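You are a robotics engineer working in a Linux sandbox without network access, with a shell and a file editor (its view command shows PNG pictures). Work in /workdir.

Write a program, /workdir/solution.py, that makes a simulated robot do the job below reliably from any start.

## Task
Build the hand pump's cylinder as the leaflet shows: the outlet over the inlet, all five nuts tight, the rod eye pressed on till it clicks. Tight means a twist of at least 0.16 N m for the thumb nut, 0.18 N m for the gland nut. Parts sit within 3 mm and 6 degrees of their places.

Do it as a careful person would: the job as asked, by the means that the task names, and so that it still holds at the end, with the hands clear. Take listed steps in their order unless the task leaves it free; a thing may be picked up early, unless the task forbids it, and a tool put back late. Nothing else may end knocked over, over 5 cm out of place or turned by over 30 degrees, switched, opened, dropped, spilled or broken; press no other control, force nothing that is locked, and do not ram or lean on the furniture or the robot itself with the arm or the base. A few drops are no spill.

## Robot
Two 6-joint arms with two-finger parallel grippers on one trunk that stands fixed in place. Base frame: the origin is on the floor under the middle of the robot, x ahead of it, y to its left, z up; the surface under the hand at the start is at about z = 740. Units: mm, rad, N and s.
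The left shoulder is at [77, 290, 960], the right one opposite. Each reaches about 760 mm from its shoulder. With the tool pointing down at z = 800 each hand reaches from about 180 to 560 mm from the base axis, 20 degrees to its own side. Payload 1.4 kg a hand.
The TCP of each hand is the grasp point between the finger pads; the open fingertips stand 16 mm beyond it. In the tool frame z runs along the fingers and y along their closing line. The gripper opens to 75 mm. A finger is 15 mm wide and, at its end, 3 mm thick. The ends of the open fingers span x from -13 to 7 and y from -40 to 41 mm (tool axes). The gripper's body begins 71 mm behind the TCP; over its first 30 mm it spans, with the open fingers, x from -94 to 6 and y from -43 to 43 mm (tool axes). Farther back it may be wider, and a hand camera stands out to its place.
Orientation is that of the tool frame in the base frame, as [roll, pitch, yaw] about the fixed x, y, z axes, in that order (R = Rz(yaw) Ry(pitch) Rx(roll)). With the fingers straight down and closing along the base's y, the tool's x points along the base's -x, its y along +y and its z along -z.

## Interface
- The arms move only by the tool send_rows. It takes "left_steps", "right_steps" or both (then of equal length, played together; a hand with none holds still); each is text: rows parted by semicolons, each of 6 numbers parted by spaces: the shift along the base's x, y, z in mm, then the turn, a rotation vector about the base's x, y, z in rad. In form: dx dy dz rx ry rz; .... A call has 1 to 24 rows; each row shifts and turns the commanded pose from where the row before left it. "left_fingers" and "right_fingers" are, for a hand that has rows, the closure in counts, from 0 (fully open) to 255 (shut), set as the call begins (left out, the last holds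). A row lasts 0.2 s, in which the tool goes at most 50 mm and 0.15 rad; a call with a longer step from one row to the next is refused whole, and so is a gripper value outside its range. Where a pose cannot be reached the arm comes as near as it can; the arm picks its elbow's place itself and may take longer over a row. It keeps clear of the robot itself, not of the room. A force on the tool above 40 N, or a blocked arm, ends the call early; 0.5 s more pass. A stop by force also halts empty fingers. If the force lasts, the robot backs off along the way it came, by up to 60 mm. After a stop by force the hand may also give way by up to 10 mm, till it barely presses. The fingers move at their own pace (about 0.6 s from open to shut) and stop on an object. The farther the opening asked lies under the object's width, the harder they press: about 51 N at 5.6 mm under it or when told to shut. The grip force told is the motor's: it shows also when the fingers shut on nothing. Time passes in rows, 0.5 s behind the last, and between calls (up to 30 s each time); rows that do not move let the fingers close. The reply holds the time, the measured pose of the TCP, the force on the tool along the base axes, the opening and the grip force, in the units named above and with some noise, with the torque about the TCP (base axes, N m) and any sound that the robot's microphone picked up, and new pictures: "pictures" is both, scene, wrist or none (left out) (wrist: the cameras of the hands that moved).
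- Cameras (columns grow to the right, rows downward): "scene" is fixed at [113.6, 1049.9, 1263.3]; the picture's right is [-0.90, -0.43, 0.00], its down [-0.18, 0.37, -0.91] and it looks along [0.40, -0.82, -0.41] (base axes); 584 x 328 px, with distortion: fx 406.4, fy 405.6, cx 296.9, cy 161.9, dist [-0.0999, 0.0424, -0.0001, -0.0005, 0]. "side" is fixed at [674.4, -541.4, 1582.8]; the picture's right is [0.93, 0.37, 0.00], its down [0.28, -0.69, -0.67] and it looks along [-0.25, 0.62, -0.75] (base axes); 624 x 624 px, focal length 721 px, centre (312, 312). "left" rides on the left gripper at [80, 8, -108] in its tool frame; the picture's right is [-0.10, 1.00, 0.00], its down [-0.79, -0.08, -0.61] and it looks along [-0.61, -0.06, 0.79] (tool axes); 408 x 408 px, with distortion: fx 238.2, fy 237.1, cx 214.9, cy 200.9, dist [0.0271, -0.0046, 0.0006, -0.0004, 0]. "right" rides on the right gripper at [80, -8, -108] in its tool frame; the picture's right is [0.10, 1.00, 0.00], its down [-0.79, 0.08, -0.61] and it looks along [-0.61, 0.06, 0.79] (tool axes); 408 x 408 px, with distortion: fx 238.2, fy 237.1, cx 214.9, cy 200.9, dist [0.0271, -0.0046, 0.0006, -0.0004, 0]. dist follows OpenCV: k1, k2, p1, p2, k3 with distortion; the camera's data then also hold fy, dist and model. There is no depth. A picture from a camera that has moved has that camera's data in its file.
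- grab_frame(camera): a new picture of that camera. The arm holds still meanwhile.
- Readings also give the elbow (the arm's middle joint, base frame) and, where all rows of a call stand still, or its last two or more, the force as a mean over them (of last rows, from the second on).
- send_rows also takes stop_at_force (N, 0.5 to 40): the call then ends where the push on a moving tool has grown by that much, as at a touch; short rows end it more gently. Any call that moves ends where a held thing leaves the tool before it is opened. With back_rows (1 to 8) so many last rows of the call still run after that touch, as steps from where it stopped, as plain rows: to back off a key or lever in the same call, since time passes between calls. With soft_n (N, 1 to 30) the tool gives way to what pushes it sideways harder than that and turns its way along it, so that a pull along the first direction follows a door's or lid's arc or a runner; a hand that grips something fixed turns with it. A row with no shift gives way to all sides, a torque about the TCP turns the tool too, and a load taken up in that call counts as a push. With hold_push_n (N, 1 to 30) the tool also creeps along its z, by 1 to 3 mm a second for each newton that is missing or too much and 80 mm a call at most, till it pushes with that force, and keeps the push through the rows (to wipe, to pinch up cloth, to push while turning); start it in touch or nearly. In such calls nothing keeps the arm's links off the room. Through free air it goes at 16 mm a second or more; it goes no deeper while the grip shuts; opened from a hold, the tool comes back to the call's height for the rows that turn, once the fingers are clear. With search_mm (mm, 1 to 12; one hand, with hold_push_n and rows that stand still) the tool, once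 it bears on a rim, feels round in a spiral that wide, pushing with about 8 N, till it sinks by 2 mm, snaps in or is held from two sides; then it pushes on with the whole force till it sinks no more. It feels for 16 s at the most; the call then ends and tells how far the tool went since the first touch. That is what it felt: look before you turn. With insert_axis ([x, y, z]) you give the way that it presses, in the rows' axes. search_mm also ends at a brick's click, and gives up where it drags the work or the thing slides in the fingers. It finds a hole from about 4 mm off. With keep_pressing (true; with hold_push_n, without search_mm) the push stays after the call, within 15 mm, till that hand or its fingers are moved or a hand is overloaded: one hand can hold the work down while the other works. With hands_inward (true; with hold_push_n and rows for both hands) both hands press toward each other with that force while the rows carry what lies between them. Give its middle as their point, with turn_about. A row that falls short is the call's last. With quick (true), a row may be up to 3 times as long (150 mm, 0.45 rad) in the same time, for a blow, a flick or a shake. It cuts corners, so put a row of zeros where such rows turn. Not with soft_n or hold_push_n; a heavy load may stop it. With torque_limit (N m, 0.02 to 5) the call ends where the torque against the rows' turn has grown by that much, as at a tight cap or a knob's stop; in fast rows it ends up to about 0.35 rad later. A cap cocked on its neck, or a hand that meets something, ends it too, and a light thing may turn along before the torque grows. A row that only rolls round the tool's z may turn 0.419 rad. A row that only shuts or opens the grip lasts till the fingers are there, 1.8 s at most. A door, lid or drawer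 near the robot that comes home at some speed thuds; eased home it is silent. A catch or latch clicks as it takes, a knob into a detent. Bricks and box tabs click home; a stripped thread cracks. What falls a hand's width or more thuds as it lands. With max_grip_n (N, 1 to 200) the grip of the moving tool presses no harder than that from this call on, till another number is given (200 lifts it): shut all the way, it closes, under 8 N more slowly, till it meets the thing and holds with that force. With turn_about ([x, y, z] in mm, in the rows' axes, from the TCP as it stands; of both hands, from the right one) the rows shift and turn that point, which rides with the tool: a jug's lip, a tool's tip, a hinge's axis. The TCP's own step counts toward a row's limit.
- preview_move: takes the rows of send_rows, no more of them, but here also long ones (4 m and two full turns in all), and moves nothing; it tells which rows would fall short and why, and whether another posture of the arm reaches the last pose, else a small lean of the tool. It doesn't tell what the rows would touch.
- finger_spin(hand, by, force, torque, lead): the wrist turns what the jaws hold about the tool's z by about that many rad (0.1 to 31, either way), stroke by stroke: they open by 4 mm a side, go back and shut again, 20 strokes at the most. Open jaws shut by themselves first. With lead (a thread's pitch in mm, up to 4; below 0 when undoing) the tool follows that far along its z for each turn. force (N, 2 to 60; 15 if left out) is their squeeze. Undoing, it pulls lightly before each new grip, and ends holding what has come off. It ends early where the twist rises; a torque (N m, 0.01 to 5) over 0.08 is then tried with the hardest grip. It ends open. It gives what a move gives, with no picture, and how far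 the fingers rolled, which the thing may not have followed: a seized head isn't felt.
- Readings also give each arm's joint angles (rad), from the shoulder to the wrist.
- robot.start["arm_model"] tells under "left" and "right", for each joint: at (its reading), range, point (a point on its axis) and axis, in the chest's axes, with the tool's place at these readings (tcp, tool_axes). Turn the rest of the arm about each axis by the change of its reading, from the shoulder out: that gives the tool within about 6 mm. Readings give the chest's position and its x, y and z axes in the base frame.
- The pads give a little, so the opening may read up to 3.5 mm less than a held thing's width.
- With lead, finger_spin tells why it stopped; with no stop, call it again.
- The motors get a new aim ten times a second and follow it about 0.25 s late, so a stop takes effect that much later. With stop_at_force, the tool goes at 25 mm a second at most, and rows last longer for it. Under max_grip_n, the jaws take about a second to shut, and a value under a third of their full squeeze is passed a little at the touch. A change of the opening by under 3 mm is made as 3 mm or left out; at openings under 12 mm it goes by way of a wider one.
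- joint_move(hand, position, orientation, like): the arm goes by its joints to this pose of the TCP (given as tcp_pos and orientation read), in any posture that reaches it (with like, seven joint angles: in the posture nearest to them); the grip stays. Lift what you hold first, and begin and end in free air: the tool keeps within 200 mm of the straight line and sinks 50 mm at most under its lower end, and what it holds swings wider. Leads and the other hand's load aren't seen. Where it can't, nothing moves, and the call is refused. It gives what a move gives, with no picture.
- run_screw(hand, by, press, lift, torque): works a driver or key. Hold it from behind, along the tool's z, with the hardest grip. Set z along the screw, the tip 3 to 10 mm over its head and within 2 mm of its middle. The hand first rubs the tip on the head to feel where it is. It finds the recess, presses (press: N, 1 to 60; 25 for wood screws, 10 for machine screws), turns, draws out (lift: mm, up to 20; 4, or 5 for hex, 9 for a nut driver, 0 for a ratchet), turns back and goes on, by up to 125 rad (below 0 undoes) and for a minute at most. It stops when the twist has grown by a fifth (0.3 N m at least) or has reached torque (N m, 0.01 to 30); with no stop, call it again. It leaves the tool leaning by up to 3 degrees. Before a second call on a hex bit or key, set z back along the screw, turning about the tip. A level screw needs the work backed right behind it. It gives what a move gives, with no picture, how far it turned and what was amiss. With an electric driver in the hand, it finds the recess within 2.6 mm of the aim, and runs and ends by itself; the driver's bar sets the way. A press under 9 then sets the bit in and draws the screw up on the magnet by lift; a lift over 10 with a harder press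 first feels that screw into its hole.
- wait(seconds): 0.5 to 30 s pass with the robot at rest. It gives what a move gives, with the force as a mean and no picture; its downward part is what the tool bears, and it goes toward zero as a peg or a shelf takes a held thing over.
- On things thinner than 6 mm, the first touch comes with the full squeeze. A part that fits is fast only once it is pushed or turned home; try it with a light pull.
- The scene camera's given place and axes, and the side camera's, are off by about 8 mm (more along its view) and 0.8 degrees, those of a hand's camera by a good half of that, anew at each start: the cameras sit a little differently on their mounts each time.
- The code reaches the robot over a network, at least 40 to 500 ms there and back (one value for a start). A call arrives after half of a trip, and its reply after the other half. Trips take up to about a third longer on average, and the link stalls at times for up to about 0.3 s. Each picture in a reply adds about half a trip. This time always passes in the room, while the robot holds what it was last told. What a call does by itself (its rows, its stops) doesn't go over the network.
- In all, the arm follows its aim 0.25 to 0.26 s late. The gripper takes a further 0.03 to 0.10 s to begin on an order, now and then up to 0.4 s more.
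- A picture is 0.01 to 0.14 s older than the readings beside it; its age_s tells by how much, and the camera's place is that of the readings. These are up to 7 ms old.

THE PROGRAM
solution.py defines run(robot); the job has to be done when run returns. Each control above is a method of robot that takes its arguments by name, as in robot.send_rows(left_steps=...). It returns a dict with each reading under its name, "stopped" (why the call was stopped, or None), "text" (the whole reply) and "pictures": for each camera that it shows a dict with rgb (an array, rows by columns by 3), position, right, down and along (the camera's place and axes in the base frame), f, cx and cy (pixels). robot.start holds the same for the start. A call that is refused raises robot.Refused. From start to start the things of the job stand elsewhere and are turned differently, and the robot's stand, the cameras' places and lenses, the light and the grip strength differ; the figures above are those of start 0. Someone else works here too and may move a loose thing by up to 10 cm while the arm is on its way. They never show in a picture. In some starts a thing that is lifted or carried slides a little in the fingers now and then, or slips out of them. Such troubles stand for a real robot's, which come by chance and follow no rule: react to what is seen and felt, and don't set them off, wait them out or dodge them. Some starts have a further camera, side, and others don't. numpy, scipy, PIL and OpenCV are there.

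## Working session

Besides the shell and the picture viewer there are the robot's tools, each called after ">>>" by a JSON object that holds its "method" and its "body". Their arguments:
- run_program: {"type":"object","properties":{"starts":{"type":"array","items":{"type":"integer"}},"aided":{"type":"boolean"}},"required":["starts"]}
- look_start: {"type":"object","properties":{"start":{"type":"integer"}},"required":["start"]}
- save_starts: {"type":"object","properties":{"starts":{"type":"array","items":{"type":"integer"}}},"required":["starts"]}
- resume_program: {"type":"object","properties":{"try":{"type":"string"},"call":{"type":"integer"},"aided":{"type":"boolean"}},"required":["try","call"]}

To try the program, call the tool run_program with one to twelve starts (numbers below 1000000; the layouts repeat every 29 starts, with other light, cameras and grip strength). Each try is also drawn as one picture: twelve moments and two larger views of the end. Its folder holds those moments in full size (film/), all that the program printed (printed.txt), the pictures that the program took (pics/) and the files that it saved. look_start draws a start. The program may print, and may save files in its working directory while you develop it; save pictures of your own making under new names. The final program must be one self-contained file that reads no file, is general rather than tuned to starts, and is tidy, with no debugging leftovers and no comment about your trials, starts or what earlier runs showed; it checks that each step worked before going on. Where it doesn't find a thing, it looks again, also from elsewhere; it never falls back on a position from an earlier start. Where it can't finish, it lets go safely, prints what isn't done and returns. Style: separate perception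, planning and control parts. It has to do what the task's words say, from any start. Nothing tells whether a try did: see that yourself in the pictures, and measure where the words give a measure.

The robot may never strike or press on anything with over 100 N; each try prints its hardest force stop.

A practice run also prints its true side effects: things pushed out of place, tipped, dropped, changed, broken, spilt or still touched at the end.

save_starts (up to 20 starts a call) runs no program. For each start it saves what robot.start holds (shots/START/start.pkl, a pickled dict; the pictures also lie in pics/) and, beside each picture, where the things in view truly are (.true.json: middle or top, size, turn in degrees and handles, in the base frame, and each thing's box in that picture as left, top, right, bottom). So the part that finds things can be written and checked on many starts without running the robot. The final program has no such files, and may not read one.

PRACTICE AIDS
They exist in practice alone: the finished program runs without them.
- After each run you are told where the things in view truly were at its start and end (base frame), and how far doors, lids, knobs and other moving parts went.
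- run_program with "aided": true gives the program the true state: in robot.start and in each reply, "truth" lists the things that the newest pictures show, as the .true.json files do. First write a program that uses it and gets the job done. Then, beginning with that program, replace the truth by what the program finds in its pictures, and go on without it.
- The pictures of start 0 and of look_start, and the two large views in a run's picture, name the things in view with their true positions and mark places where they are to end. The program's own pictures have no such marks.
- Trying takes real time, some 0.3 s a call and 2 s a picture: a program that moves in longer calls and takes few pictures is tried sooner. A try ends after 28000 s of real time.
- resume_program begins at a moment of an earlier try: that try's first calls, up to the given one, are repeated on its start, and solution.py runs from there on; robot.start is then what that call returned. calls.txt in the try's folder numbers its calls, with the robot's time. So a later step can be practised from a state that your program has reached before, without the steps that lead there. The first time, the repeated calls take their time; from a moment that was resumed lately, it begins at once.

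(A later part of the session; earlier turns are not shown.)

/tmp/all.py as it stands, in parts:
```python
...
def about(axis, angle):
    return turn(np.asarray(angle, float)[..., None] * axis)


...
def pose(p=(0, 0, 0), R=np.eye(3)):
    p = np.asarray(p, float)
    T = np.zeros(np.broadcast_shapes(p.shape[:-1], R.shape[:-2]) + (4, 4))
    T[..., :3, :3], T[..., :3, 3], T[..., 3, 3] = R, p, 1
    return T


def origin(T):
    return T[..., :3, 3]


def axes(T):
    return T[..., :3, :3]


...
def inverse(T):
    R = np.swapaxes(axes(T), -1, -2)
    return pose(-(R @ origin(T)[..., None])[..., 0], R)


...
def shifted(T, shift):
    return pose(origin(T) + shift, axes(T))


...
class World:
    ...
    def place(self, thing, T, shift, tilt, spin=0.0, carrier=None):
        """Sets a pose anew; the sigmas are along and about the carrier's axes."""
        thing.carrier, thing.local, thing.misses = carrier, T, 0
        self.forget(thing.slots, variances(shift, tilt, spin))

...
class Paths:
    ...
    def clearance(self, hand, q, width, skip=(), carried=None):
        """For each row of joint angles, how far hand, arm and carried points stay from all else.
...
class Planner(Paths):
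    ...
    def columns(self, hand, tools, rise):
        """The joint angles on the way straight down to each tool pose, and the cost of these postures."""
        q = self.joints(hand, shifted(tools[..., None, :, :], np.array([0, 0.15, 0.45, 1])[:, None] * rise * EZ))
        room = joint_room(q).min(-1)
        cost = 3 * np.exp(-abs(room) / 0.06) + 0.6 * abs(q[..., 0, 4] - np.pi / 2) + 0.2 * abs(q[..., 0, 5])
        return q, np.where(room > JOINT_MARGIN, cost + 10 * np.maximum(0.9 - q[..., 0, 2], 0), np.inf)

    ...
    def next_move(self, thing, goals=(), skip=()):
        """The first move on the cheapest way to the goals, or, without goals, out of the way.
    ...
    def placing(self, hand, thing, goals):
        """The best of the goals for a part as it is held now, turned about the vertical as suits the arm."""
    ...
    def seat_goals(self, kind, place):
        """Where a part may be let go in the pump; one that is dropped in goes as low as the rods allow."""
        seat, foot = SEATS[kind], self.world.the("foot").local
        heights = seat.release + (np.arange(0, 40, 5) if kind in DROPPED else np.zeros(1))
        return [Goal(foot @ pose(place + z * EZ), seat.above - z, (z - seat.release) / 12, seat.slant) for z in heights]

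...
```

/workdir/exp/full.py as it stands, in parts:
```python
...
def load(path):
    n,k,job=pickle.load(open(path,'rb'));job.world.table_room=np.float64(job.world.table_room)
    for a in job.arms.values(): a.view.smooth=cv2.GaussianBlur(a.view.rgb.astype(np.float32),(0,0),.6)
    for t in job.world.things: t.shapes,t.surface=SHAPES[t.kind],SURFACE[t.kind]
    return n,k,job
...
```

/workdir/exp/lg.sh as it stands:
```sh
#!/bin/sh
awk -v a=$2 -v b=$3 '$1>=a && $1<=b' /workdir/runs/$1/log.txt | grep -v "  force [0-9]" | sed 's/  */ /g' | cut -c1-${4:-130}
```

```bash
cd /workdir && sed -n 95,500p src/c_estimate.py
```

```text
        at = np.clip(np.round(pixels).astype(int), 0, self.size - 1)
        return self.edge_maps()[slot % DIRECTIONS, at[..., 1], at[..., 0]] / 255

    def glint(self, pixels):
        """How clearly a small round highlight lies on one of these pixels."""
        grey = np.log(self.smooth.mean(2) + 25)
        xx, xy, yy = (ndimage.gaussian_filter(grey, 1.5, order) for order in ((0, 2), (1, 1), (2, 0)))
        return sample(-(xx + yy) / 2 - np.hypot((xx - yy) / 2, xy), pixels[None]).max()

    def nearest_edges(self, pixels, normals, reach):
        """For each pixel the offset along its normal to the likeliest edge, and that edge's strength."""
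        steps = np.arange(-reach - 1, reach + 1.01, 0.5)
        grid = pixels[:, None] + normals[:, None] * steps[:, None]
        along = np.c_[-normals[:, 1], normals[:, 0]][:, None]
        profile = sum(sample(self.smooth, grid + k * along) for k in (-1, 0, 1)) / 3
        slope = norm(profile[:, 2:] - profile[:, :-2])
        contrast = self.contrast(profile[:, 2:], profile[:, :-2])[:, 1:-1]
        peak = (slope[:, 1:-1] >= slope[:, :-2]) & (slope[:, 1:-1] > slope[:, 2:])
        merit = peak * np.minimum(contrast, 0.3) ** 0.7 * np.exp(-0.5 * (steps[2:-2] / (0.6 * reach)) ** 2)
        row, best = np.arange(len(pixels)), merit.argmax(1)
        a, b, c = (slope[row, best + k] for k in range(3))
        offset = steps[2:-2][best] + 0.25 * (a - c) / np.minimum(a - 2 * b + c, -1e-6)
        strength = self.strength(contrast[row, best]) * (merit[row, best] > 0)
        return np.where(strength > 0, offset, 0), strength


def bare_outline(view, camera, shapes, T, spacing):
    """The outline of shapes at a pose with nothing else in the way, a point every so many pixels."""
    eye = apply(inverse(T), origin(camera))
    pieces = [shape.edges(eye, max(norm(eye), 90) / view.focal[0] * spacing) for shape in shapes]
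    points, directions = joined(pieces)
    source = np.repeat(np.arange(len(pieces)), [len(piece[0]) for piece in pieces])
    shown = np.ones(len(points), bool)
    for k, shape in enumerate(shapes if len(shapes) > 1 else ()):
        shown &= (source == k) | ~shape.hides(points, eye, -0.4)
    return Outline(apply(T, points[shown]), directions[shown] @ axes(T).T)


def moved(outline, pivot, motion):
    R = turn(motion[3:])
    return Outline((outline.points - pivot) @ R.T + pivot + motion[:3], outline.directions @ R.T)


def coarse_motions(view, camera, outline, pivot, spread, count, budget=6000):
    """The best few motions of an outline on a grid that covers three sigmas of the spread."""
    every = 1 + len(outline.points) // 150
    outline = Outline(outline.points[::every], outline.directions[::every])
    pixels, normals = view.projected(camera, outline)
    values, vectors = np.linalg.eigh(spread)
    root = vectors * np.sqrt(np.maximum(values, 0))
    flow = view.flow(camera, outline.points, pivot) @ root
    across = (flow * normals[..., None]).sum(1)
    values, vectors = np.linalg.eigh(across.T @ across / len(across))
    sigma, cell = np.sqrt(np.maximum(values, 1e-9)), 0.9
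    while np.prod(2 * (3.2 * sigma // cell) + 1) > 2 * budget:
        cell *= 1.1
    ticks = [np.arange(-(3.2 * s // cell), 3.2 * s // cell + 1) * cell / s for s in sigma]
    grid = np.stack(np.meshgrid(*ticks), -1).reshape(-1, 6)
    grid = grid[norm(grid) < 3.6]
    shifts = (grid @ vectors.T @ flow.reshape(-1, 6).T).reshape(len(grid), -1, 2)
    score = view.edge_evidence(pixels + shifts, normals).mean(1) - 0.008 * (grid ** 2).sum(1)
    motions = []
    while len(motions) < count and np.isfinite(score.max()):
        best = score.argmax()
        motions.append(root @ vectors @ grid[best])
        score[norm((grid - grid[best]) * sigma) < 2.5 * cell] = -np.inf
    return motions


def refined(view, camera, outline, pivot, spread, motion):
    """Lays an outline on the nearest edges, starting from a motion; the spread is the prior."""
    prior = np.linalg.inv(spread + np.diag([1e-4] * 3 + [1e-9] * 3))
    for reach in (3.5, 2.5, 2.0, 1.5):
        here = moved(outline, pivot, motion)
        pixels, normals = view.projected(camera, here)
        offset, strength = view.nearest_edges(pixels, normals, reach)
        J = (view.flow(camera, here.points, pivot + motion[:3]) * normals[..., None]).sum(1)
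        step = np.zeros(6)
        for _ in range(4):
            weight = strength / (1 + ((offset - J @ step) / (0.3 * reach)) ** 2) / 0.6 ** 2
            information, pull = J.T @ (J * weight[:, None]), J.T @ (weight * (offset + J @ motion))
            step = np.linalg.solve(information + prior, pull) - motion
        motion = motion + step
    quality = np.mean(strength * np.exp(-0.5 * ((offset - J @ step) / 0.7) ** 2))
    return Fit(motion, information, pull, quality, len(offset), motion @ prior @ motion)


def variances(shift, tilt, spin):
    return np.diag(np.r_[shift * np.ones(3), tilt * np.ones(2), spin] ** 2)


def is_good(fit, kind):
    """Whether a fit shows its part; the clear barrel and the shiny ball have faint outlines."""
    least = {"barrel": 0.17, "ball": 0.3, None: 0.55}.get(kind, 0.38)
    return fit is not None and fit.surprise < 25 and fit.quality > least


class Calibration:
    """How an arm truly stands, given what its motors read."""

    BASE, OFFSET, LOCAL, BACKLASH, SAG, MOUNT = (slice(6 * k, 6 * k + 6) for k in range(6))
    STRETCH = 36  # how much of the base's error is lost as the elbow straightens
    PASSING = np.r_[LOCAL, STRETCH]  # these hold only near the present posture
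    MEAN = np.r_[np.zeros(4), -0.015, np.zeros(13), -0.0031, -0.0005, -0.0003, -0.0011, -0.0022, -0.0016,
                 0, 0.0006, 0.0002, 0.0065, 0.005, 0, np.zeros(7)]
    SIGMA = np.r_[10, 8, 5, 0.004, 0.01, 0.004, 0.012, 0.012, 0.012, 0.045, 0.035, 0.035,
                  np.full(6, 0.0016), np.full(6, 0.0008), 1e-5, 0.0006, 0.0006, 0.0025, 0.002, 1e-5,
                  6, 5, 6, 0.005, 0.005, 0.005, 0.8]

    def __init__(self, hand, slots, mount):
        self.hand, self.slots, self.nominal_mount = hand, slots, mount
        self.values = self.MEAN.copy()
        self.last_joints = np.zeros(6)

    def base(self):
        centre = pose(arm_base(self.hand))
        return nudged(centre, self.values[self.BASE]) @ inverse(centre)

    def mount(self):
        return nudged(self.nominal_mount, self.values[self.MOUNT])

    def offsets(self, q, slack):
        v = self.values
        return (v[self.OFFSET] + v[self.LOCAL] + v[self.BACKLASH] * slack
                + v[self.SAG] * gravity_torque(self.hand, q))

    def stretch_shift(self, q):
        return np.clip((1.15 - q[..., 2:3]) / 0.7, 0, 1) * self.values[:3] * [1, 1, 0]

    def tool(self, q, slack=0.0):
        """The tool's true pose at these readings."""
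        T = self.base() @ forward(self.hand, q + self.offsets(q, slack))
        return shifted(T, self.values[self.STRETCH] * self.stretch_shift(q))

    def joints(self, T):
        """The readings at which the tool truly has this pose, with the backlash at its middle."""
        T = inverse(self.base()) @ T
        shift = self.values[self.STRETCH] * self.stretch_shift(joints_for(self.hand, T))
        q = joints_for(self.hand, shifted(T, -shift))
        return q - self.offsets(q - self.values[self.OFFSET], 0.0)

    def nearest_joints(self, T, guess):
        """The readings within the limits that bring the tool nearest to a pose, its place first."""
        low, high = np.maximum(JOINT_LOW + 0.005, [-9, -9, 0.45, -9, -9, -9]), JOINT_HIGH - 0.005
        return least_squares(lambda q: motion_between(self.tool(q), T) * [1, 1, 1, 40, 40, 40],
                             np.clip(guess, low + 1e-4, high - 1e-4), bounds=(low, high), max_nfev=20).x

    def tool_gradient(self, reading):
        """How the tool's true pose changes with the values."""
        q = reading.joints
        J = jacobian(self.hand, q + self.offsets(q, reading.slack))
        return np.hstack([lever(origin(forward(self.hand, q)) - arm_base(self.hand)), J, J, J * reading.slack,
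                          J * gravity_torque(self.hand, q), np.zeros((6, 6)),
                          np.r_[self.stretch_shift(q), 0, 0, 0][:, None]])


class Thing:
    """A part with its pose in the frame of its carrier: a hand's name, another thing, or None."""

    def __init__(self, kind, slots):
        self.kind, self.slots, self.shapes, self.surface = kind, slots, SHAPES[kind], SURFACE[kind]
        self.carrier, self.local = None, pose()
        self.score, self.misses = 1.0, 0  # how sure its finding was; in how many views in a row it was not there


class World:
    """A Kalman filter over both arms' errors and the poses of all things."""

    ARM_SLOTS, MOST_THINGS = len(Calibration.MEAN), 20

    def __init__(self, mounts):
        self.arms = {hand: Calibration(hand, slice(i * self.ARM_SLOTS, (i + 1) * self.ARM_SLOTS), mounts[hand])
                     for i, hand in enumerate(SIDE)}
        self.things, self.readings = [], {}
        self.fixtures = []  # solids in the base frame that must not be touched
        self.table_room = np.zeros(GRID.shape[:2])  # each cell's distance from the table's edge
        self.pegs = []  # the places of the seals' rests on the board
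        self.covariance = np.zeros((2 * self.ARM_SLOTS + 6 * self.MOST_THINGS,) * 2)
        for arm in self.arms.values():
            self.forget(arm.slots, np.diag(arm.SIGMA ** 2))

    def forget(self, slots, covariance):
        self.covariance[slots, :] = self.covariance[:, slots] = 0
        self.covariance[slots, slots] = covariance

    def add(self, kind, T, shift, tilt, spin=0.0):
        used = {thing.slots.start for thing in self.things}
        start = next(s for s in range(2 * self.ARM_SLOTS, len(self.covariance), 6) if s not in used)
        self.things.append(Thing(kind, slice(start, start + 6)))
        self.place(self.things[-1], T, shift, tilt, spin)
        return self.things[-1]

    def remove(self, thing):
        self.things.remove(thing)

    def place(self, thing, T, shift, tilt, spin=0.0, carrier=None):
        """Sets a pose anew; the sigmas are along and about the carrier's axes."""
        thing.carrier, thing.local, thing.misses = carrier, T, 0
        self.forget(thing.slots, variances(shift, tilt, spin))

    def loosen(self, thing, shift, tilt=0.0, spin=0.0):
        self.covariance[thing.slots, thing.slots] += variances(shift, tilt, spin)

    def every(self, kind):
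        return [thing for thing in self.things if thing.kind == kind]

    def the(self, kind):
        return self.every(kind)[0]

    def held_by(self, hand):
        return [thing for thing in self.things if thing.carrier == hand]

    def loose(self):
        """The parts that lie about and are still to be built in."""
        return [thing for thing in self.held_by(None) if thing.kind not in ("board", "foot")]

    def missing(self):
        return [kind for kind in dict.fromkeys(PARTS) if len(self.every(kind)) < PARTS.count(kind)]

    def middle_of(self, thing):
        return apply(self.pose_of(thing), MIDDLE[thing.kind])

    def off_board(self, points):
        """How far points lie outside the board's outline; negative inside."""
        board = self.the("board").local
        return (abs(((points - origin(board)) @ axes(board))[..., :2]) - [115, 95]).max(-1)

    def room_at(self, points):
        return self.table_room[cell_of(points)]

    def rack(self):
        """Points that cover the rests of the seals on the board."""
        return np.vstack([np.zeros((0, 3))] + self.pegs)

    def shows(self, view, point):
        """Whether a point lies well within a view, with neither the hand nor a thing before it."""
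        camera, into = self.camera_of(view), inverse(self.arms[view.hand].tool(*view.reading[:2]))
        hidden = FingerPair(view.reading.width).hides(apply(into, point[None]), apply(into, origin(camera)), 10.0)[0]
        return view.inside(view.pixels(camera, point), 35) and not hidden and not self.screened(point, origin(camera))

    def screened(self, point, eye):
        """Whether something that is not at a point hides it from an eye."""
        start = point + 30 * unit(eye - point)
        for thing in self.things:
            into = inverse(self.pose_of(thing))
            if any(shape.hides(apply(into, start[None]), apply(into, eye), 4.0)[0] for shape in thing.shapes):
                return True
        return False

    def floor_under(self, points):
        return TABLE + BOARD_TOP * (self.off_board(points) < 0)

    def resting(self, kind, R, places):
        """The poses of a part, so turned, that lies on the table or the board with its middle over the places."""
        offsets = (SURFACE[kind] - MIDDLE[kind]) @ R.T
        height = (self.floor_under(places[..., None, :] + 0.9 * offsets) - offsets[:, 2]).max(-1)
        return pose(places * [1, 1, 0] + height[..., None] * EZ - R @ MIDDLE[kind], R)

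    def note(self, hand, reading):
        """Takes a new reading; what was learnt of an arm's local error fades as it moves on."""
        arm, self.readings[hand] = self.arms[hand], reading
        keep = np.exp(-0.05 - norm(reading.joints - arm.last_joints) / 0.8)
        local = np.arange(arm.slots.start, arm.slots.stop)[arm.PASSING]
        arm.last_joints = reading.joints
        arm.values[arm.PASSING] *= keep
        self.covariance[local, :] *= keep
        self.covariance[:, local] *= keep
        self.covariance[local, local] += (1 - keep ** 2) * arm.SIGMA[arm.PASSING] ** 2

    def pose_of(self, body):
        """The pose of a thing, of a hand's tool, or of the base (None)."""
        if isinstance(body, Thing):
            return self.pose_of(body.carrier) @ body.local
        return pose() if body is None else self.arms[body].tool(*self.readings[body][:2])

    def camera_of(self, view):
        arm = self.arms[view.hand]
        return arm.tool(*view.reading[:2]) @ arm.mount()

    def gradient(self, body, pivot):
        """How a body moves about the pivot with the filter's state."""
        G = np.zeros((6, len(self.covariance)))
        if isinstance(body, Thing):
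            G = self.gradient(body.carrier, pivot)
            into_base = np.kron(np.eye(2), axes(self.pose_of(body.carrier)))
            G[:, body.slots] += lever(pivot - origin(self.pose_of(body))) @ into_base
        elif body is not None:
            arm = self.arms[body]
            G[:, arm.slots] = lever(pivot - origin(self.pose_of(body))) @ arm.tool_gradient(self.readings[body])
        return G

    def gradient_in_view(self, view, body, pivot):
        """The same, as the view's camera sees it."""
        arm, G = self.arms[view.hand], self.gradient(body, pivot) - self.gradient(view.hand, pivot)
        into_base = np.kron(np.eye(2), axes(self.pose_of(view.hand)))
        G[:, arm.slots][:, arm.MOUNT] -= lever(pivot - origin(self.camera_of(view))) @ into_base
        return G

    def outline(self, view, shapes, T, own=None, spacing=3.5):
        """The outline of shapes at a pose, without what the fingers or other things hide."""
        camera, tool = self.camera_of(view), self.arms[view.hand].tool(*view.reading[:2])
        points, directions = bare_outline(view, camera, shapes, T, spacing)
        shown = view.inside(view.pixels(camera, points))
        points, directions = points[shown], directions[shown]
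        screens = [(thing.shapes, self.pose_of(thing), 0.8 if thing.carrier == view.hand else -0.8)
                   for thing in self.things if thing is not own]
        screens.append(([FingerPair(view.reading.width)], tool, 0.3 if own in self.held_by(view.hand) else 1.5))
        for screen, frame, grow in screens if own != view.hand else screens[:-1]:
            into = inverse(frame)
            for shape in screen if len(points) else ():
                shown = ~shape.hides(apply(into, points), apply(into, origin(camera)), grow)
                points, directions = points[shown], directions[shown]
        return Outline(points, directions)

    def match(self, view, shapes, T, spread, own=None, tries=2):
        """The best fit of shapes near a pose, or None if too little of them is in sight."""
        camera, outline = self.camera_of(view), self.outline(view, shapes, T, own)
        if len(outline.points) < 10:
            return None
        fits = []
        for motion in coarse_motions(view, camera, outline, origin(T), spread, tries):
            if norm(motion[:3]) + 50 * norm(motion[3:]) > 3:
                there = self.outline(view, shapes, nudged(T, motion), own)
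                outline = moved(there, origin(T) + motion[:3], -motion)
            if len(outline.points) >= 10:
                fits.append(refined(view, camera, outline, origin(T), spread, motion))
        return max(fits, key=lambda fit: fit.quality - 0.006 * fit.surprise, default=None)

    def correct(self, G, information, pull):
        """The filter's update for a measurement of G times the state's error."""
        cross = self.covariance @ G.T
        gain = cross @ np.linalg.inv(np.eye(len(G)) + information @ G @ cross)
        self.covariance -= gain @ information @ cross.T
        self.covariance = (self.covariance + self.covariance.T) / 2
        change = gain @ pull
        for arm in self.arms.values():
            arm.values += change[arm.slots]
        for thing in self.things:
            thing.local = nudged(thing.local, change[thing.slots])

    def spread(self, view, body):
        """How a body in a view moves with the filter's state, and how finely any picture can place it."""
        size = np.ptp(body.surface, axis=0).max() / 2 if isinstance(body, Thing) else 200.0
        pivot = origin(self.pose_of(body))
        sight = pivot - origin(self.camera_of(view))
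        pixel = norm(sight) / view.focal[0]
        blur = np.diag([(0.1 + 0.15 * pixel) ** 2] * 3 + [(0.002 + 0.3 * pixel / size) ** 2] * 3)
        blur[:3, :3] += np.outer(sight, sight) * (0.3 * pixel / size) ** 2
        return self.gradient_in_view(view, body, pivot), blur

    def measure(self, view, body):
        """Fits a thing (or the hand's own fingers) in a view, and learns from a good fit."""
        shapes, kind = (body.shapes, body.kind) if isinstance(body, Thing) else ([FingerPair(view.reading.width)], None)
        G, blur = self.spread(view, body)
        fit = self.match(view, shapes, self.pose_of(body), G @ self.covariance @ G.T + blur, body)
        if is_good(fit, kind):
            damping = np.linalg.inv(np.eye(6) + fit.information @ blur)
            self.correct(G, damping @ fit.information, damping @ fit.pull)
        return fit

    def follow(self, view, thing, shift, tilt, spin):
        """Seeks a thing more widely; if it fits clearly better elsewhere, it has slid or been pushed there."""
        T, carrier = self.pose_of(thing), self.pose_of(thing.carrier)
        G, blur = self.spread(view, thing)
        spread, into_base = G @ self.covariance @ G.T + blur, np.kron(np.eye(2), axes(carrier))
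        near = self.match(view, thing.shapes, T, spread, thing)
        if near and not (near.quality > 0.72 and near.surprise < 12):
            wide = self.match(view, thing.shapes, T, spread + into_base @ variances(shift, tilt, spin) @ into_base.T, thing, 4)
            if is_good(wide, thing.kind) and wide.count > 0.7 * near.count and (
                    wide.quality > near.quality + 0.12 - 0.003 * near.surprise + 1.5 / wide.count):
                log("   moved", thing.kind, wide.motion, near.quality, near.surprise, wide.quality)
                thing.local = inverse(carrier) @ nudged(T, wide.motion)
                self.loosen(thing, *(np.multiply(sigma, 0.5) for sigma in (shift, tilt, spin)))

    def choose(self, view, thing, poses, shift, tilt):
        """Sets a thing to the best fit near any of these poses on its carrier, if one is good."""
        carrier, before = self.pose_of(thing.carrier), thing.local
        self.place(thing, before, shift, tilt, carrier=thing.carrier)
        G, blur = self.spread(view, thing)
        fits = [(self.match(view, thing.shapes, carrier @ T, G @ self.covariance @ G.T + blur, thing, 1), T)
                for T in poses]
        fits = [(fit, T) for fit, T in fits if is_good(fit, thing.kind)]
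        if fits:
            fit, T = max(fits, key=lambda pair: pair[0].quality - 0.004 * pair[0].surprise)
            thing.local = inverse(carrier) @ nudged(carrier @ T, fit.motion)
            log("   chose", fit.quality, fit.surprise, origin(thing.local), np.degrees(tilt_of(thing.local)), thing.local[:2, 2])

    def observe(self, view):
        """Learns from all things in a view, the large and near ones first; gives their fits."""
        self.note(view.hand, view.reading)
        if not self.held_by(view.hand):
            self.measure(view, view.hand)
        camera, fits = self.camera_of(view), {}
        distance = {thing: norm(self.middle_of(thing) - origin(camera))
                    for thing in self.things if thing.kind != "lump"}
        for thing in sorted(distance, key=lambda thing: distance[thing] / np.ptp(thing.surface, axis=0).max()):
            if thing.carrier == view.hand and view.inside(view.pixels(camera, origin(self.pose_of(thing))), 15):
                swings = thing.kind == "barrel seal"  # it is held by its wall
                self.follow(view, thing, [2.5, 0.3 + 0.3 * swings, 2.5 + 1.5 * swings], [0.01 + 0.1 * swings, 0.1], 0.01)
            elif thing.kind == "foot" and distance[thing] < 350:
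                self.follow(view, thing, [3, 3, 0], 0, 0.06)
            if distance[thing] < 200 + 6 * np.ptp(thing.surface, axis=0).max():
                fit = fits[thing] = self.measure(view, thing)
                if fit and fit.count > 25:
                    thing.misses = thing.misses + 1 if fit.quality < 0.15 else 0
        return fits
```

```bash
cd /workdir/exp && ./lg.sh 035_start1 195 225 170; ls ../runs/035_start1/*.pkl; ./lg.sh 035_start9 290 330 150
```

```text
 196 miss [ 0.66 0.3 -0. ] -0.51
 197 line [ -0.86 1.76 139.71] [ 0.1 -0.2] [1.1, -1.0, 0.0] 9.0 
 198 press [ -0.33 -2.91 132.75] [0.1 0.5] [0.9, -0.1, -1.1] 9.0 
 199 press [ 0.02 -5.43 120.27] [-0. 0.8] [0.8, -0.1, 0.2] 9.0 
 200 press [ -0.02 -4.57 102.58] [-0.1 0.6] [0.3, 1.0, 1.1] 9.0 
 201 press [-0.25 -6.3 82.42] [-0.1 1.1] [0.2, -0.1, 0.0] 9.0 
 202 press [-0.34 -3.71 63.47] [-0.2 0.6] [-0.7, -0.1, 0.6] 9.0 
 203 press [-0.34 -0.9 45.5 ] [-0.2 0.1] [0.8, -0.5, 0.5] 9.0 
 206 released ((0.69), (1.6), 59) [-0.26 -0.02 43.85]
 206 ===== 4 fit ('disc',) 561.8
 206 move disc right [ 4.22 20. 0.12] from [ 414.53 -218.28 760.19] 0 to [478. 48. 740.]
 208 hover disc ((0.8), (0.5), 84)
 210 miss [ 0.09 -0.16 -0.97]
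 211 width 36.2
 212 held ((0.81), (1.6), 83) [-0.72 -0.02 -0.27 -0. 0. 0. ] 36.2
 212 !! the disc cannot be placed as it is held.
 212 !! the disc cannot be placed as it is held.
 212 !! the disc cannot be placed as it is held.
 212 !! the disc cannot be placed as it is held.
 212 !! the disc cannot be placed as it is held.
../runs/035_start1/ck_127.pkl
../runs/035_start1/ck_169.pkl
../runs/035_start1/ck_206.pkl
../runs/035_start1/ck_53.pkl
../runs/035_start1/ck_91.pkl
../runs/035_start1/views.pkl
 290 miss [-0.17 0.71 -0. ] 0.21
 291 line [ 0.72 0.49 208.73] [-0.2 -1.7] [0.9, 0.4, 6.2] 36.2 
 292 press [ 0.67 0.63 208.54] [-0.3 -1.7] [-1.4, -0.7, 7.0] 36.2 
 293 drive [ -0.97 -5.4 208.39] [ 0.4 -0.1] [-2.8, -0.4, 2.5] 36.2 
 294 drive [ -0.45 0.62 208.65] [-0. -1.4] [-3.0, 0.0, 2.0] 36.2 
 297 miss [ 0.23 -0.02 0. ] -0.24
 298 line [ -1.53 -5.28 208.26] [ 0.1 -1.2] [1.9, 0.1, 2.2] 36.2 
 299 press [ -0.95 -4.97 207.71] [ 0.2 -1. ] [-2.0, -0.2, 6.0] 36.2 
 300 drive [ -1.25 -6.38 208.04] [ 0.5 -0.2] [2.9, 0.3, 2.2] 36.2 
 301 drive [ 2.22 -2.61 208.51] [-0.1 -1.2] [-3.0, -0.9, 0.3] 36.2 
 304 miss [-0.86 0.3 -0. ] -0.14
 305 line [ 0.99 1.3 208.71] [-0.4 -1.7] [0.6, -0.5, 5.2] 36.2 
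 306 press [ 1. 0.6 208.58] [-0.4 -1.6] [-1.6, -0.2, 6.9] 36.2 
 307 drive [ -0.44 -5.38 208.22] [0.4 0.2] [-3.2, 1.3, 1.5] 36.2 
 308 drive [ -0. -3.89 208.71] [ 0.4 -0.8] [1.4, 0.5, 2.2] 36.2 
 311 miss [ 0.92 -0.6 0.01] -0.06
 312 line [ 0.11 -2.85 208.33] [ 0.1 -1.4] [2.2, -0.6, 2.5] 36.2 
 313 press [ 0.02 -2.5 207.87] [-0.1 -1.4] [-2.4, -0.4, 7.2] 36.2 
 314 drive [ -3.77 -4.12 208.49] [ 0.9 -0.3] [1.0, -0.8, 3.7] 36.2 
 315 drive [ -0.5 -1.95 208.66] [ 0.4 -0.8] [-1.9, 1.2, 0.8] 36.2 
 316 !! the disc does not go on.
 316 !! the disc cannot be placed as it is held.
 316 !! the disc cannot be placed as it is held.
 316 !! the disc cannot be placed as it is held.
 316 !! the disc cannot be placed as it is held.
```

```bash
cd /workdir/exp && cat lib.py mock.py show.py
```

```text
import sys,pickle,glob,time,json,os
for _f in sorted(glob.glob('/workdir/src/*.py')): exec(compile(open(_f).read(),_f,'exec'))
from PIL import Image
np.set_printoptions(precision=2,suppress=True,linewidth=170)
NAME={'valve ball':'ball','barrel seal':'barrel seal','clear barrel':'barrel','pump piston':'piston','valve disc':'disc','cylinder head':'head','gland seal':'gland seal','rubber buffer':'buffer','thumb nut':'thumb nut','gland nut':'gland nut','rod eye':'eye','cylinder foot':'foot','parts board':'board'}
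def true_things(truth):
    out=[]
    for t in truth:
        k=NAME.get(t['name'])
        if not k: continue
        T=pose([*t['centre'][:2],t['foot_top_z'][0]],about(EZ,np.radians(t['yaw'])))
        if k=='board': T[2,3]=740
        if k in('foot','head'): T=T@pose([-12.5,0,0])
        if not any(o[0]==k and norm(origin(o[1])-origin(T))<.1 for o in out): out.append((k,T,t))
    return out
def shot_truth(s): return true_things([t for f in glob.glob(f'/workdir/shots/{s}/pics/*.true.json') for t in json.load(open(f))['things']])
def sheet(ims,cols,name='/workdir/v/a.png'):
    h=max(i.shape[0] for i in ims);w=max(i.shape[1] for i in ims);W=np.zeros((h*((len(ims)+cols-1)//cols),w*cols,3),np.uint8)
    for i,im in enumerate(ims): W[(i//cols)*h:(i//cols)*h+im.shape[0],(i%cols)*w:(i%cols)*w+im.shape[1]]=im
    Image.fromarray(W).save(name)
def overlay(W,v,k=2,gamma=.7,fingers=True):
    im=cv2.resize((255*(v.rgb/255.)**gamma).astype(np.uint8),None,fx=k,fy=k,interpolation=cv2.INTER_CUBIC);cam=W.camera_of(v)
    for t in W.things+[v.hand]*fingers:
        o=W.outline(v,t.shapes if t!=v.hand else [FingerPair(v.reading.width)],W.pose_of(t),t)
        for u in v.pixels(cam,o.points): cv2.circle(im,tuple((((u+.5)*k-.5)*16).astype(int)),10,(0,255,0),-1,cv2.LINE_AA,4)
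    return im
def read_pose(o,h): return pose(o[h+'_tcp_pos'],Rotation.from_euler('xyz',o[h+'_orientation']).as_matrix())
"""runs all steps on a blind ideal robot, to catch errors of code"""
import full,lib,sys
from full import *
class Fake:
    Refused=KeyError
    def __init__(s,job): s.job=job;s.T={h:a.aim for h,a in job.arms.items()};s.w={h:75. for h in SIDE};s.start={};s.rows=0
    def reply(s,stop=None):
        o={'text':'','stopped':stop,'clock':s.rows*.2}
        for h in SIDE: o.update({h+'_tcp_pos':origin(s.T[h]),h+'_orientation':Rotation.from_matrix(axes(s.T[h])).as_euler('xyz'),h+'_grip_width':s.w[h],h+'_force':[0,0,0],h+'_wrist_torque':[0,0,0]})
        return o
    def send_rows(s,**k):
        W=s.job.world;stop=None
        for h in SIDE:
            for r in k.get(h+'_steps','').split(';'):
                if r: s.T[h]=nudged(s.T[h],np.array(r.split(),float));s.rows+=1
            if h+'_fingers' in k:
                s.w[h]=75*(1-k[h+'_fingers']/255)
                if s.w[h]==0:
                    tip=apply(W.pose_of(h),10*EZ);t=min((t for t in W.things if t.kind in GRIPS and ('nut' in t.kind or not isinstance(t.carrier,Thing))),key=lambda t:abs(norm(apply(W.pose_of(t),GRIPS[t.kind].point[2]*EZ)-tip)-{'foot':48,'barrel seal':25}.get(t.kind,0)));s.w[h]=GRIPS[t.kind].width;s.t=t
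        if 'torque_limit' in k:
            if s.t.local[2,3]>W.the('head').local[2,3]+NUT_SEATS[s.t.kind]: s.t.local=shifted(s.t.local,-.9*EZ)
            else: stop='the torque grew';s.T['left']=s.last
        s.last=s.T['left'];s.rows+=4
        o=s.reply(stop)
        if stop: o['text']='commanded pose is now the measured'
        if any(t.kind=='eye' and W.pose_of(t)[2,3]<935 and W.pose_of(t)[2,3]>925 for t in W.held_by('left')): o['text']='heard: click'
        return o
n,k,job=load(sys.argv[1]);W=job.world
if len(W.arms['left'].values)==36:
    N=World(MOUNTS);N.readings,N.fixtures,N.table_room,N.pegs=W.readings,W.fixtures,W.table_room,W.pegs
    for h in SIDE: N.arms[h].values[:36]=W.arms[h].values;job.arms[h].world=N;job.arms[h].model=N.arms[h]
    for t in W.things: N.add(t.kind,t.local,1,.01)
    job.world=job.planner.world=job.finder.world=N;job.strictness=1
spy=SPY[0]=Spy(Fake(job));LOG[0]=open('/tmp/mocklog.txt','w');Arm.sees=lambda s,t:True;lib.load_friction=lambda h,q:0*q;lib.STIFFNESS=STIFFNESS*1e3;World.choose=lambda *a:None
for a in job.arms.values(): a.robot=spy;a.lead*=0
for verb,f,a in job.steps()[k:]:
    job.attempt(f,*a);print(verb,a[0],spy.n,int(spy.clock),end='; ')
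job.withdraw()
"""show.py run call[:kind[:half]] ... : overlays of logged views"""
from lib import *
import lib
lib.log=lambda *a:None
def records(run):
    d=glob.glob(f'/workdir/runs/{run}*')[0] if not os.path.isdir(f'/workdir/runs/{run}') else f'/workdir/runs/{run}';R=[];f=open(d+'/views.pkl','rb')
    while True:
        try: R.append(pickle.load(f))
        except Exception: break
    out=[]
    for h in SIDE:
        P=sorted(glob.glob(d+f'/pics/*_{h}.png'),key=lambda p:int(os.path.basename(p).split('_')[0]));Q=[r for r in R if r[1]==h]
        out+=[r+(p,) for r,p in zip(Q[::-1],P[::-1])]
    return sorted(out,key=lambda r:r[0])
def view_of(r): return View(r[1],dict(r[2],rgb=np.array(Image.open(r[-1]).convert('RGB'))),Reading(*r[3]))
def world_of(r):
    W=World(MOUNTS);v=view_of(r)
    for h in SIDE: W.readings[h]=v.reading;W.arms[h].values=np.r_[r[4][h],0][:37];W.arms[h].last_joints=v.reading.joints
    W.covariance*=.001
    for k,T,c,f in r[5]:
        t=W.add(k,T,.5,.005,.005);t.fit=f
        if c==r[1]: W.place(t,inverse(W.pose_of(c))@T,.5,.01,.01,c)
    return W,v
if __name__=='__main__':
    R=records(sys.argv[1]);ims=[]
    for a in sys.argv[2:]:
        raw=a.endswith('r') and a[-2] in ':0123456789';a=(a[:-1] if raw else a).split(':');r=min(R,key=lambda r:abs(r[0]-int(a[0])));W,v=world_of(r)
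        if len(a)>1 and a[1] and not W.every(a[1].replace('_',' ')): W,v=world_of(r[:5]+(next(x for x in R if x[0]>r[0] and a[1].replace('_',' ') in [t[0] for t in x[5]])[5],)+r[6:])
        if len(a)>1 and a[1]:
            half=int(a[2]) if len(a)>2 and a[2] else 50;k=max(1,200//half);cam=W.camera_of(v)
            th=min(W.every(a[1].replace('_',' ')),key=lambda t:norm(W.middle_of(t)-origin(W.pose_of(v.hand))));u=np.clip(v.pixels(cam,W.middle_of(th)).astype(int),half,408-half)
            if raw: W.things=[]
            im=overlay(W,v,k,fingers=not raw)[(u[1]-half)*k:(u[1]+half)*k,(u[0]-half)*k:(u[0]+half)*k].copy()
        else:
            if raw: W.things=[]
            im=overlay(W,v,1,fingers=not raw)
        cv2.putText(im,str(r[0]),(3,14),0,.5,(255,255,0));ims.append(im)
    sheet(ims,min(4,len(ims)))
```

```bash
cd /workdir/exp && export OMP_NUM_THREADS=1 && cat > q1.py <<'E'
from full import *
import lib
lib.log=lambda *a:None
n,k,job=load('../runs/035_start1/ck_206.pkl');W=job.world;P=job.planner
t=W.the('disc');g,stop=P.next_move(t,P.seat_goals('disc',np.zeros(3)))
print(g.hand,g.hold,stop)
for d in ([0,0,0],[-.72,0,-.27]):
    W.place(t,shifted(g.hold,d),1,0,0,g.hand)
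    poses=pose(origin(stop.pose),about(EZ,AZIMUTHS)@axes(stop.pose))
    q,cost=P.columns(g.hand,shifted(poses@inverse(t.local),3*EZ),stop.rise-3);able=np.isfinite(cost)
    print(cost,[P.clearance(g.hand,q[able,0],38+s,[t]) for s in(-2,7)])
    try: print(P.placing(g.hand,t,[stop]))
    except Mishap as e: print(e)
E
python q1.py; ./lg.sh 035_start9 255 290 150
```

```text
right [[-0.93 -0.16 -0.34  2.92]
 [-0.17  0.98 -0.    0.  ]
 [ 0.34  0.06 -0.94 14.88]
 [ 0.    0.    0.    1.  ]] Goal(pose=array([[  1.,   0.,   0., 478.],
       [  0.,   1.,   0.,  48.],
       [  0.,   0.,   1., 740.],
       [  0.,   0.,   0.,   1.]]), rise=32.0, price=0.0, slant=0.0)
[ inf  inf  inf  inf  inf  inf  inf  inf  inf  inf  inf  inf  inf  inf  inf 2.61 1.43 0.63 0.2  0.13 0.06 0.02 0.09 0.16 0.23 0.65 1.47 2.66  inf  inf  inf  inf  inf
  inf  inf  inf] [array([ -9.54, -16.55,  -6.49,   8.48,  10.22,  10.22,  10.22,  10.22,  10.22,  10.22,  10.22,  10.22,  10.22]), array([ -9.54, -16.55,  -6.49,   8.48,  10.22,  10.22,  10.22,  10.22,  10.22,  10.22,  10.22,  10.22,  10.22])]
Goal(pose=array([[  0.87,  -0.5 ,   0.  , 478.  ],
       [  0.5 ,   0.87,   0.  ,  48.  ],
       [  0.  ,   0.  ,   1.  , 740.  ],
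       [  0.  ,   0.  ,   0.  ,   1.  ]]), rise=32.0, price=0.0, slant=0.0)
[ inf  inf  inf  inf  inf  inf  inf  inf  inf  inf  inf  inf  inf  inf  inf 2.54 1.38 0.57 0.2  0.13 0.06 0.02 0.09 0.16 0.23 0.6  1.41 2.59  inf  inf  inf  inf  inf
  inf  inf  inf] [array([ -9.94, -17.13,  -6.91,   7.9 ,   9.72,   9.72,   9.72,   9.72,   9.72,   9.72,   9.72,   9.72,   9.72]), array([ -9.94, -17.13,  -6.91,   7.9 ,   9.72,   9.72,   9.72,   9.72,   9.72,   9.72,   9.72,   9.72,   9.72])]
Goal(pose=array([[  0.87,  -0.5 ,   0.  , 478.  ],
       [  0.5 ,   0.87,   0.  ,  48.  ],
       [  0.  ,   0.  ,   1.  , 740.  ],
       [  0.  ,   0.  ,   0.  ,   1.  ]]), rise=32.0, price=0.0, slant=0.0)
 257 miss [ 0.39 -1.62 0.01] 0.69
 260 miss [-0.7 1.11 -0.01] 0.68
 263 miss [-0.95 0.7 -0.01] 0.46
 266 miss [ 0.22 -0.16 0. ] 0.26
 267 line [ 1.49 2.78 208.39] [-0.2 -1.5] [-0.3, 1.0, 5.1] 36.2 
 268 press [ 1.33 1.79 208.42] [-0.2 -1.5] [1.1, 0.6, 5.6] 36.2 
 269 drive [ -0.96 -3.39 208.09] [ 0.3 -0.2] [-1.8, -0.7, 0.6] 36.2 
 270 drive [ -0.19 -3.26 208.28] [ 0.4 -0.3] [-2.2, 0.0, 1.5] 36.2 
 273 miss [-0.72 -1.16 -0. ] 0.09
 276 miss [ 0.26 -0.84 0. ] 0.52
 277 line [ 1.97 2.48 208.53] [-0.3 -1.9] [0.8, -0.6, 5.3] 36.2 
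 278 press [ 1.67 1.43 208.45] [-0.3 -1.8] [-0.6, -0.7, 7.5] 36.2 
 279 drive [ -2.33 -6.39 208.11] [0.7 0.1] [1.7, -0.5, 1.4] 36.2 
 280 drive [ 0.07 -3.48 206.53] [ 0.3 -0.3] [2.2, -1.1, 1.5] 36.2 
 283 miss [ 0.67 -0.3 0. ] 0.1
 284 line [ 1.01 0.76 208.79] [-0.3 -1.7] [1.1, 0.9, 6.9] 36.2 
 285 press [ 0.62 -1.43 207.98] [-0.2 -1.6] [-2.1, 0.6, 7.3] 36.2 
 286 drive [ -0.71 -5.09 208.1 ] [ 0.3 -0.2] [1.4, 0.5, 2.0] 36.2 
 287 drive [ -1.28 -5.83 208.22] [ 0.5 -0.3] [-1.6, -0.6, 0.0] 36.2 
 290 miss [-0.17 0.71 -0. ] 0.21
```

```bash
cd /workdir/exp && export OMP_NUM_THREADS=1 && ./lg.sh 035_start9 195 256 150; python show.py 035_start9 266:disc:66 266:disc:66r 290:disc:66 290:disc:66r
```

```text
 198 miss [-1.15 -0.1 -0. ] 0.16
 201 miss [ 1.17 -0.47 0.01] 1.72
 204 miss [1.36 0.92 0. ] -0.81
 207 miss [-0.35 1.34 -0. ] -0.03
 210 miss [-1.52 0.27 -0.01] -0.19
 213 miss [-0.52 -2.26 0. ] -0.1
 216 miss [ 0.86 -2.33 0.01] 0.26
 219 miss [ 0.84 1.32 -0. ] 0.28
 222 miss [1.61 1.5 0. ] 0.55
 225 miss [-0.59 -0.03 -0. ] 0.6
 226 line [ 1.78 -1.04 138.7 ] [ 0.1 -0.3] [1.5, 0.6, -0.1] 8.9 
 227 press [ 0.63 -0.92 135.38] [ 0.1 -0.7] [0.5, -0.9, -0.2] 8.9 
 228 press [ -0.17 -3.01 127.11] [0.6 0.3] [0.3, -0.7, 0.0] 8.9 
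 229 press [ 0.23 -1.14 110.52] [0.6 0.3] [1.6, 0.0, -1.1] 8.9 
 230 press [ 0.47 -0.72 91.84] [0.5 0.2] [0.9, -0.6, -0.9] 8.9 
 231 press [-0.26 -0.94 72.51] [ 0.3 -0.2] [1.6, -0.3, -0.1] 8.9 
 232 press [ 0.17 -1.22 54.86] [ 0.3 -0. ] [-0.9, 0.2, -0.1] 8.9 
 233 press [ 0.12 -1.6 46.6 ] [ 0.5 -0.1] [2.3, 0.5, 4.3] 8.9 
 234 press [-0.09 -1.81 46.47] [ 0.2 -0.2] [-0.6, 0.1, 6.1] 8.9 
 235 press [-0.27 -1.88 46.16] [ 0.1 -0.3] [-1.7, 0.5, 8.8] 8.9 
 236 press [-0.09 -1.91 46.1 ] [ 0. -0.6] [-2.3, 0.4, 13.1] 8.9 
 239 released ((0.55), (4.4), 121) [ 0.06 -0.4 45.42]
 239 ===== 4 fit ('disc',) 616.7
 239 move disc left [ 2.75 20. 0.55] from [521.92 -8.57 760.46] 0 to None
 240 hover disc ((0.94), (1.2), 92)
 242 miss [ 1.22 -2.07 -0.01]
 245 miss [-1.69 -1.68 0.36]
 248 miss [ 1.12 -0.62 0.18]
 249 width 36.2
 250 held ((0.84), (0.5), 90) [-0.44 0.07 -0.08 0. 0. -0. ] 36.2
 254 miss [1.52 0.29 0.01] 1.26
```

View /workdir/v/a.png

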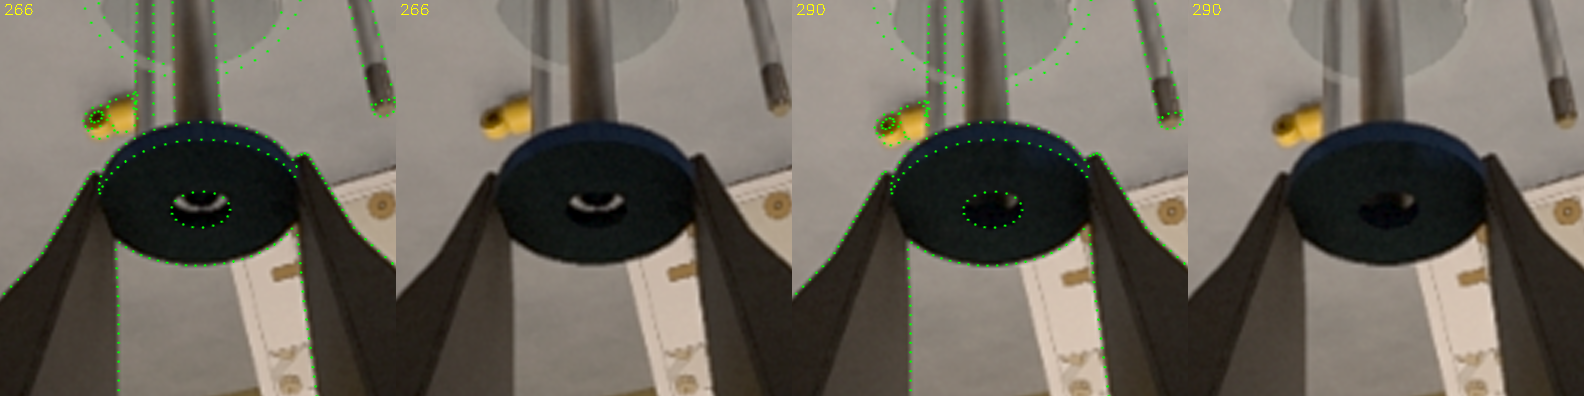

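```bash
cd /workdir/exp && export OMP_NUM_THREADS=1 && cat tr.py && python tr.py 035_start9 236 292 piston | cut -c1-170; python tr.py 035_start9 250 272 disc | cut -c1-170
```

```text
"""tr.py run from to kind : estimate against truth, in the foot's frame"""
from show import *
run,a,b,kind=sys.argv[1],int(sys.argv[2]),int(sys.argv[3]),sys.argv[4].replace('_',' ');F=None
for r in records(run):
    T=true_things(r[6]);F=next((P for k,P,t in T if k=='foot'),F)
    if not a<=r[0]<=b: continue
    W,v=world_of(r);tool=origin(W.pose_of(v.hand));f=W.the('foot').local
    if not W.every(kind): continue
    th=min(W.every(kind),key=lambda t:norm(W.middle_of(t)-tool));e=inverse(f)@W.pose_of(th)
    c=[(inverse(F)@P,t) for k,P,t in T if k==kind]
    s=''
    if c: P,t=min(c,key=lambda x:norm(origin(x[0])-origin(e)));s=f"true {origin(P).round(1)} tilt {t['tilt']} yaw {np.degrees(yaw_of(P)):.0f}"
    print(r[0],'est',origin(e).round(1),np.degrees(e[:2,2]).round(1),f'yaw {np.degrees(yaw_of(e)):.1f}',th.fit and round(th.fit[0],2),s,f'w{v.reading.width}')
236 est [-0.1 -1.9 46.1] [ 0.  -0.6] yaw 49.9 0.53 true [ 1.1 -0.1 44. ] tilt 1 yaw 10 w8.9
239 est [ 0.1 -0.4 45.4] [-0.  -0.5] yaw 50.0 0.55 true [ 0.8 -1.  44. ] tilt 0 yaw 10 w17.0
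240 est [ 0.  -0.4 45.4] [-0.  -0.5] yaw 50.0 None true [ 0.8 -1.  44. ] tilt 0 yaw 10 w52.1
242 est [ 0.  -0.4 45.4] [-0.  -0.5] yaw 50.0 None true [ 0.8 -1.  44. ] tilt 0 yaw 10 w52.1
245 est [ 0.  -0.4 45.4] [-0.  -0.5] yaw 50.0 None true [ 0.8 -1.  44. ] tilt 0 yaw 10 w52.1
248 est [ 0.  -0.4 45.4] [-0.  -0.5] yaw 50.0 None true [ 0.8 -1.  44. ] tilt 0 yaw 10 w52.1
250 est [ 0.1 -0.4 45.4] [-0.  -0.5] yaw 50.0 None true [ 0.8 -1.  44. ] tilt 0 yaw 10 w36.2
251 est [-0.1 -0.6 44.9] [-0.1 -0.6] yaw 50.0 0.53 true [ 0.8 -1.  44. ] tilt 0 yaw 10 w36.2
254 est [-0.1 -0.8 45. ] [-0.2 -0.7] yaw 50.0 0.55 true [ 0.8 -1.  44. ] tilt 0 yaw 10 w36.2
257 est [-0.1 -1.  45.3] [-0.2 -0.8] yaw 50.0 0.51 true [ 0.8 -1.  44. ] tilt 0 yaw 10 w36.2
260 est [-0.1 -1.1 45.3] [-0.3 -0.9] yaw 50.0 0.6 true [ 0.8 -1.  44. ] tilt 0 yaw 10 w36.2
263 est [-0.  -1.  45.6] [-0.3 -0.9] yaw 50.0 0.56 true [ 0.8 -1.  44. ] tilt 0 yaw 10 w36.2
266 est [ 0.  -1.  45.7] [-0.4 -1. ] yaw 50.0 0.5 true [ 0.8 -1.  44. ] tilt 0 yaw 10 w36.2
267 est [-0.  -1.  45.7] [-0.4 -0.9] yaw 50.0 0.52 true [ 1.6  1.9 44. ] tilt 2 yaw 10 w36.2
268 est [-0.  -1.1 45.8] [-0.4 -0.8] yaw 50.0 0.53 true [ 1.6  1.9 44. ] tilt 2 yaw 10 w36.2
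269 est [-0.  -1.2 45.9] [-0.5 -1. ] yaw 50.0 0.54 true [-0.1 -0.8 44. ] tilt 0 yaw 10 w36.2
270 est [-0.1 -1.2 46.1] [-0.5 -1.2] yaw 50.0 0.57 true [ 1.1 -0.1 44. ] tilt 1 yaw 10 w36.2
273 est [-0.1 -1.3 46.1] [-0.6 -1.3] yaw 50.0 0.57 true [-0.1 -0.8 44. ] tilt 0 yaw 10 w36.2
276 est [-0.1 -1.3 46.3] [-0.6 -1.4] yaw 50.0 0.57 true [-0.1 -0.8 44. ] tilt 0 yaw 10 w36.2
277 est [-0.1 -1.4 46.3] [-0.6 -1.2] yaw 50.0 0.51 true [ 1.9  2.8 43. ] tilt 3 yaw 10 w36.2
278 est [-0.1 -1.4 46.4] [-0.5 -1. ] yaw 50.0 0.51 true [ 1.9  2.8 44. ] tilt 3 yaw 10 w36.2
279 est [-0.1 -1.4 46.4] [-0.5 -1.2] yaw 50.0 0.56 true [-0.1 -0.8 44. ] tilt 0 yaw 10 w36.2
280 est [-0.1 -1.4 46.5] [-0.6 -1.6] yaw 49.9 0.57 true [ 0.6 -2.  44. ] tilt 1 yaw 10 w36.2
283 est [-0.2 -1.5 46.6] [-0.7 -1.7] yaw 50.0 0.57 true [-0.1 -0.8 44. ] tilt 0 yaw 10 w36.2
284 est [-0.2 -1.5 46.6] [-0.6 -1.5] yaw 49.9 0.53 true [ 1.9  2.8 44. ] tilt 3 yaw 10 w36.2
285 est [-0.2 -1.5 46.7] [-0.5 -1.4] yaw 49.9 0.55 true [ 1.4  0.9 44. ] tilt 2 yaw 10 w36.2
286 est [-0.2 -1.5 46.7] [-0.5 -1.6] yaw 49.9 0.57 true [ 0.8 -1.  44. ] tilt 1 yaw 10 w36.2
287 est [-0.2 -1.5 46.8] [-0.6 -1.8] yaw 49.9 0.57 true [ 0.8 -1.  44. ] tilt 0 yaw 10 w36.2
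290 est [-0.2 -1.6 46.8] [-0.7 -1.9] yaw 49.9 0.57 true [-0.1 -0.8 44. ] tilt 0 yaw 10 w36.2
291 est [-0.2 -1.6 46.9] [-0.5 -1.6] yaw 49.9 0.51 true [ 1.9  2.8 43. ] tilt 3 yaw 10 w36.2
292 est [-0.2 -1.6 46.9] [-0.4 -1.3] yaw 49.9 0.53 true [ 1.9  2.8 43. ] tilt 3 yaw 10 w36.2
250 est [307.1  50.2  52.9] [-0.1  0.5] yaw 73.8 0.84 true [306.1  48.7  53. ] tilt 0 yaw 90 w36.2
251 est [  1.3   0.6 224.6] [ 0.5 -0.6] yaw 99.5 0.87 true [  1.1  -0.1 223. ] tilt 1 yaw 116 w36.2
254 est [ -0.4  -1.3 209.8] [ 0.5 -0.2] yaw 100.1 0.86 true [ -0.4  -1.7 208. ] tilt 1 yaw 116 w36.2
257 est [  0.9  -3.3 209.2] [ 0.3 -0.1] yaw 99.9 0.86 true [  1.3  -3.2 207. ] tilt 0 yaw 116 w36.2
260 est [ -2.1  -4.  209.2] [ 0.6 -0. ] yaw 99.9 0.9 true [ -2.1  -4.4 207. ] tilt 1 yaw 116 w36.2
263 est [ -1.9  -4.4 209. ] [ 0.3 -0.1] yaw 100.2 0.86 true [ -1.2  -4.6 207. ] tilt 1 yaw 116 w36.2
266 est [ -0.8  -3.7 208.8] [ 0.5 -0. ] yaw 99.9 0.88 true [ -0.9  -3.7 207. ] tilt 1 yaw 116 w36.2
267 est [  1.5   2.8 208.4] [-0.2 -1.5] yaw 99.9 0.82 true [  1.9   2.8 206. ] tilt 2 yaw 116 w36.2
268 est [  1.3   1.8 208.4] [-0.2 -1.5] yaw 100.0 0.83 true [  1.6   1.9 206. ] tilt 2 yaw 116 w36.2
269 est [ -1.   -3.4 208.1] [ 0.3 -0.2] yaw 99.9 0.85 true [ -0.9  -3.7 206. ] tilt 1 yaw 116 w36.2
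270 est [ -0.2  -3.3 208.3] [ 0.4 -0.3] yaw 99.7 0.87 true [  0.1  -3.9 207. ] tilt 1 yaw 116 w36.2
```

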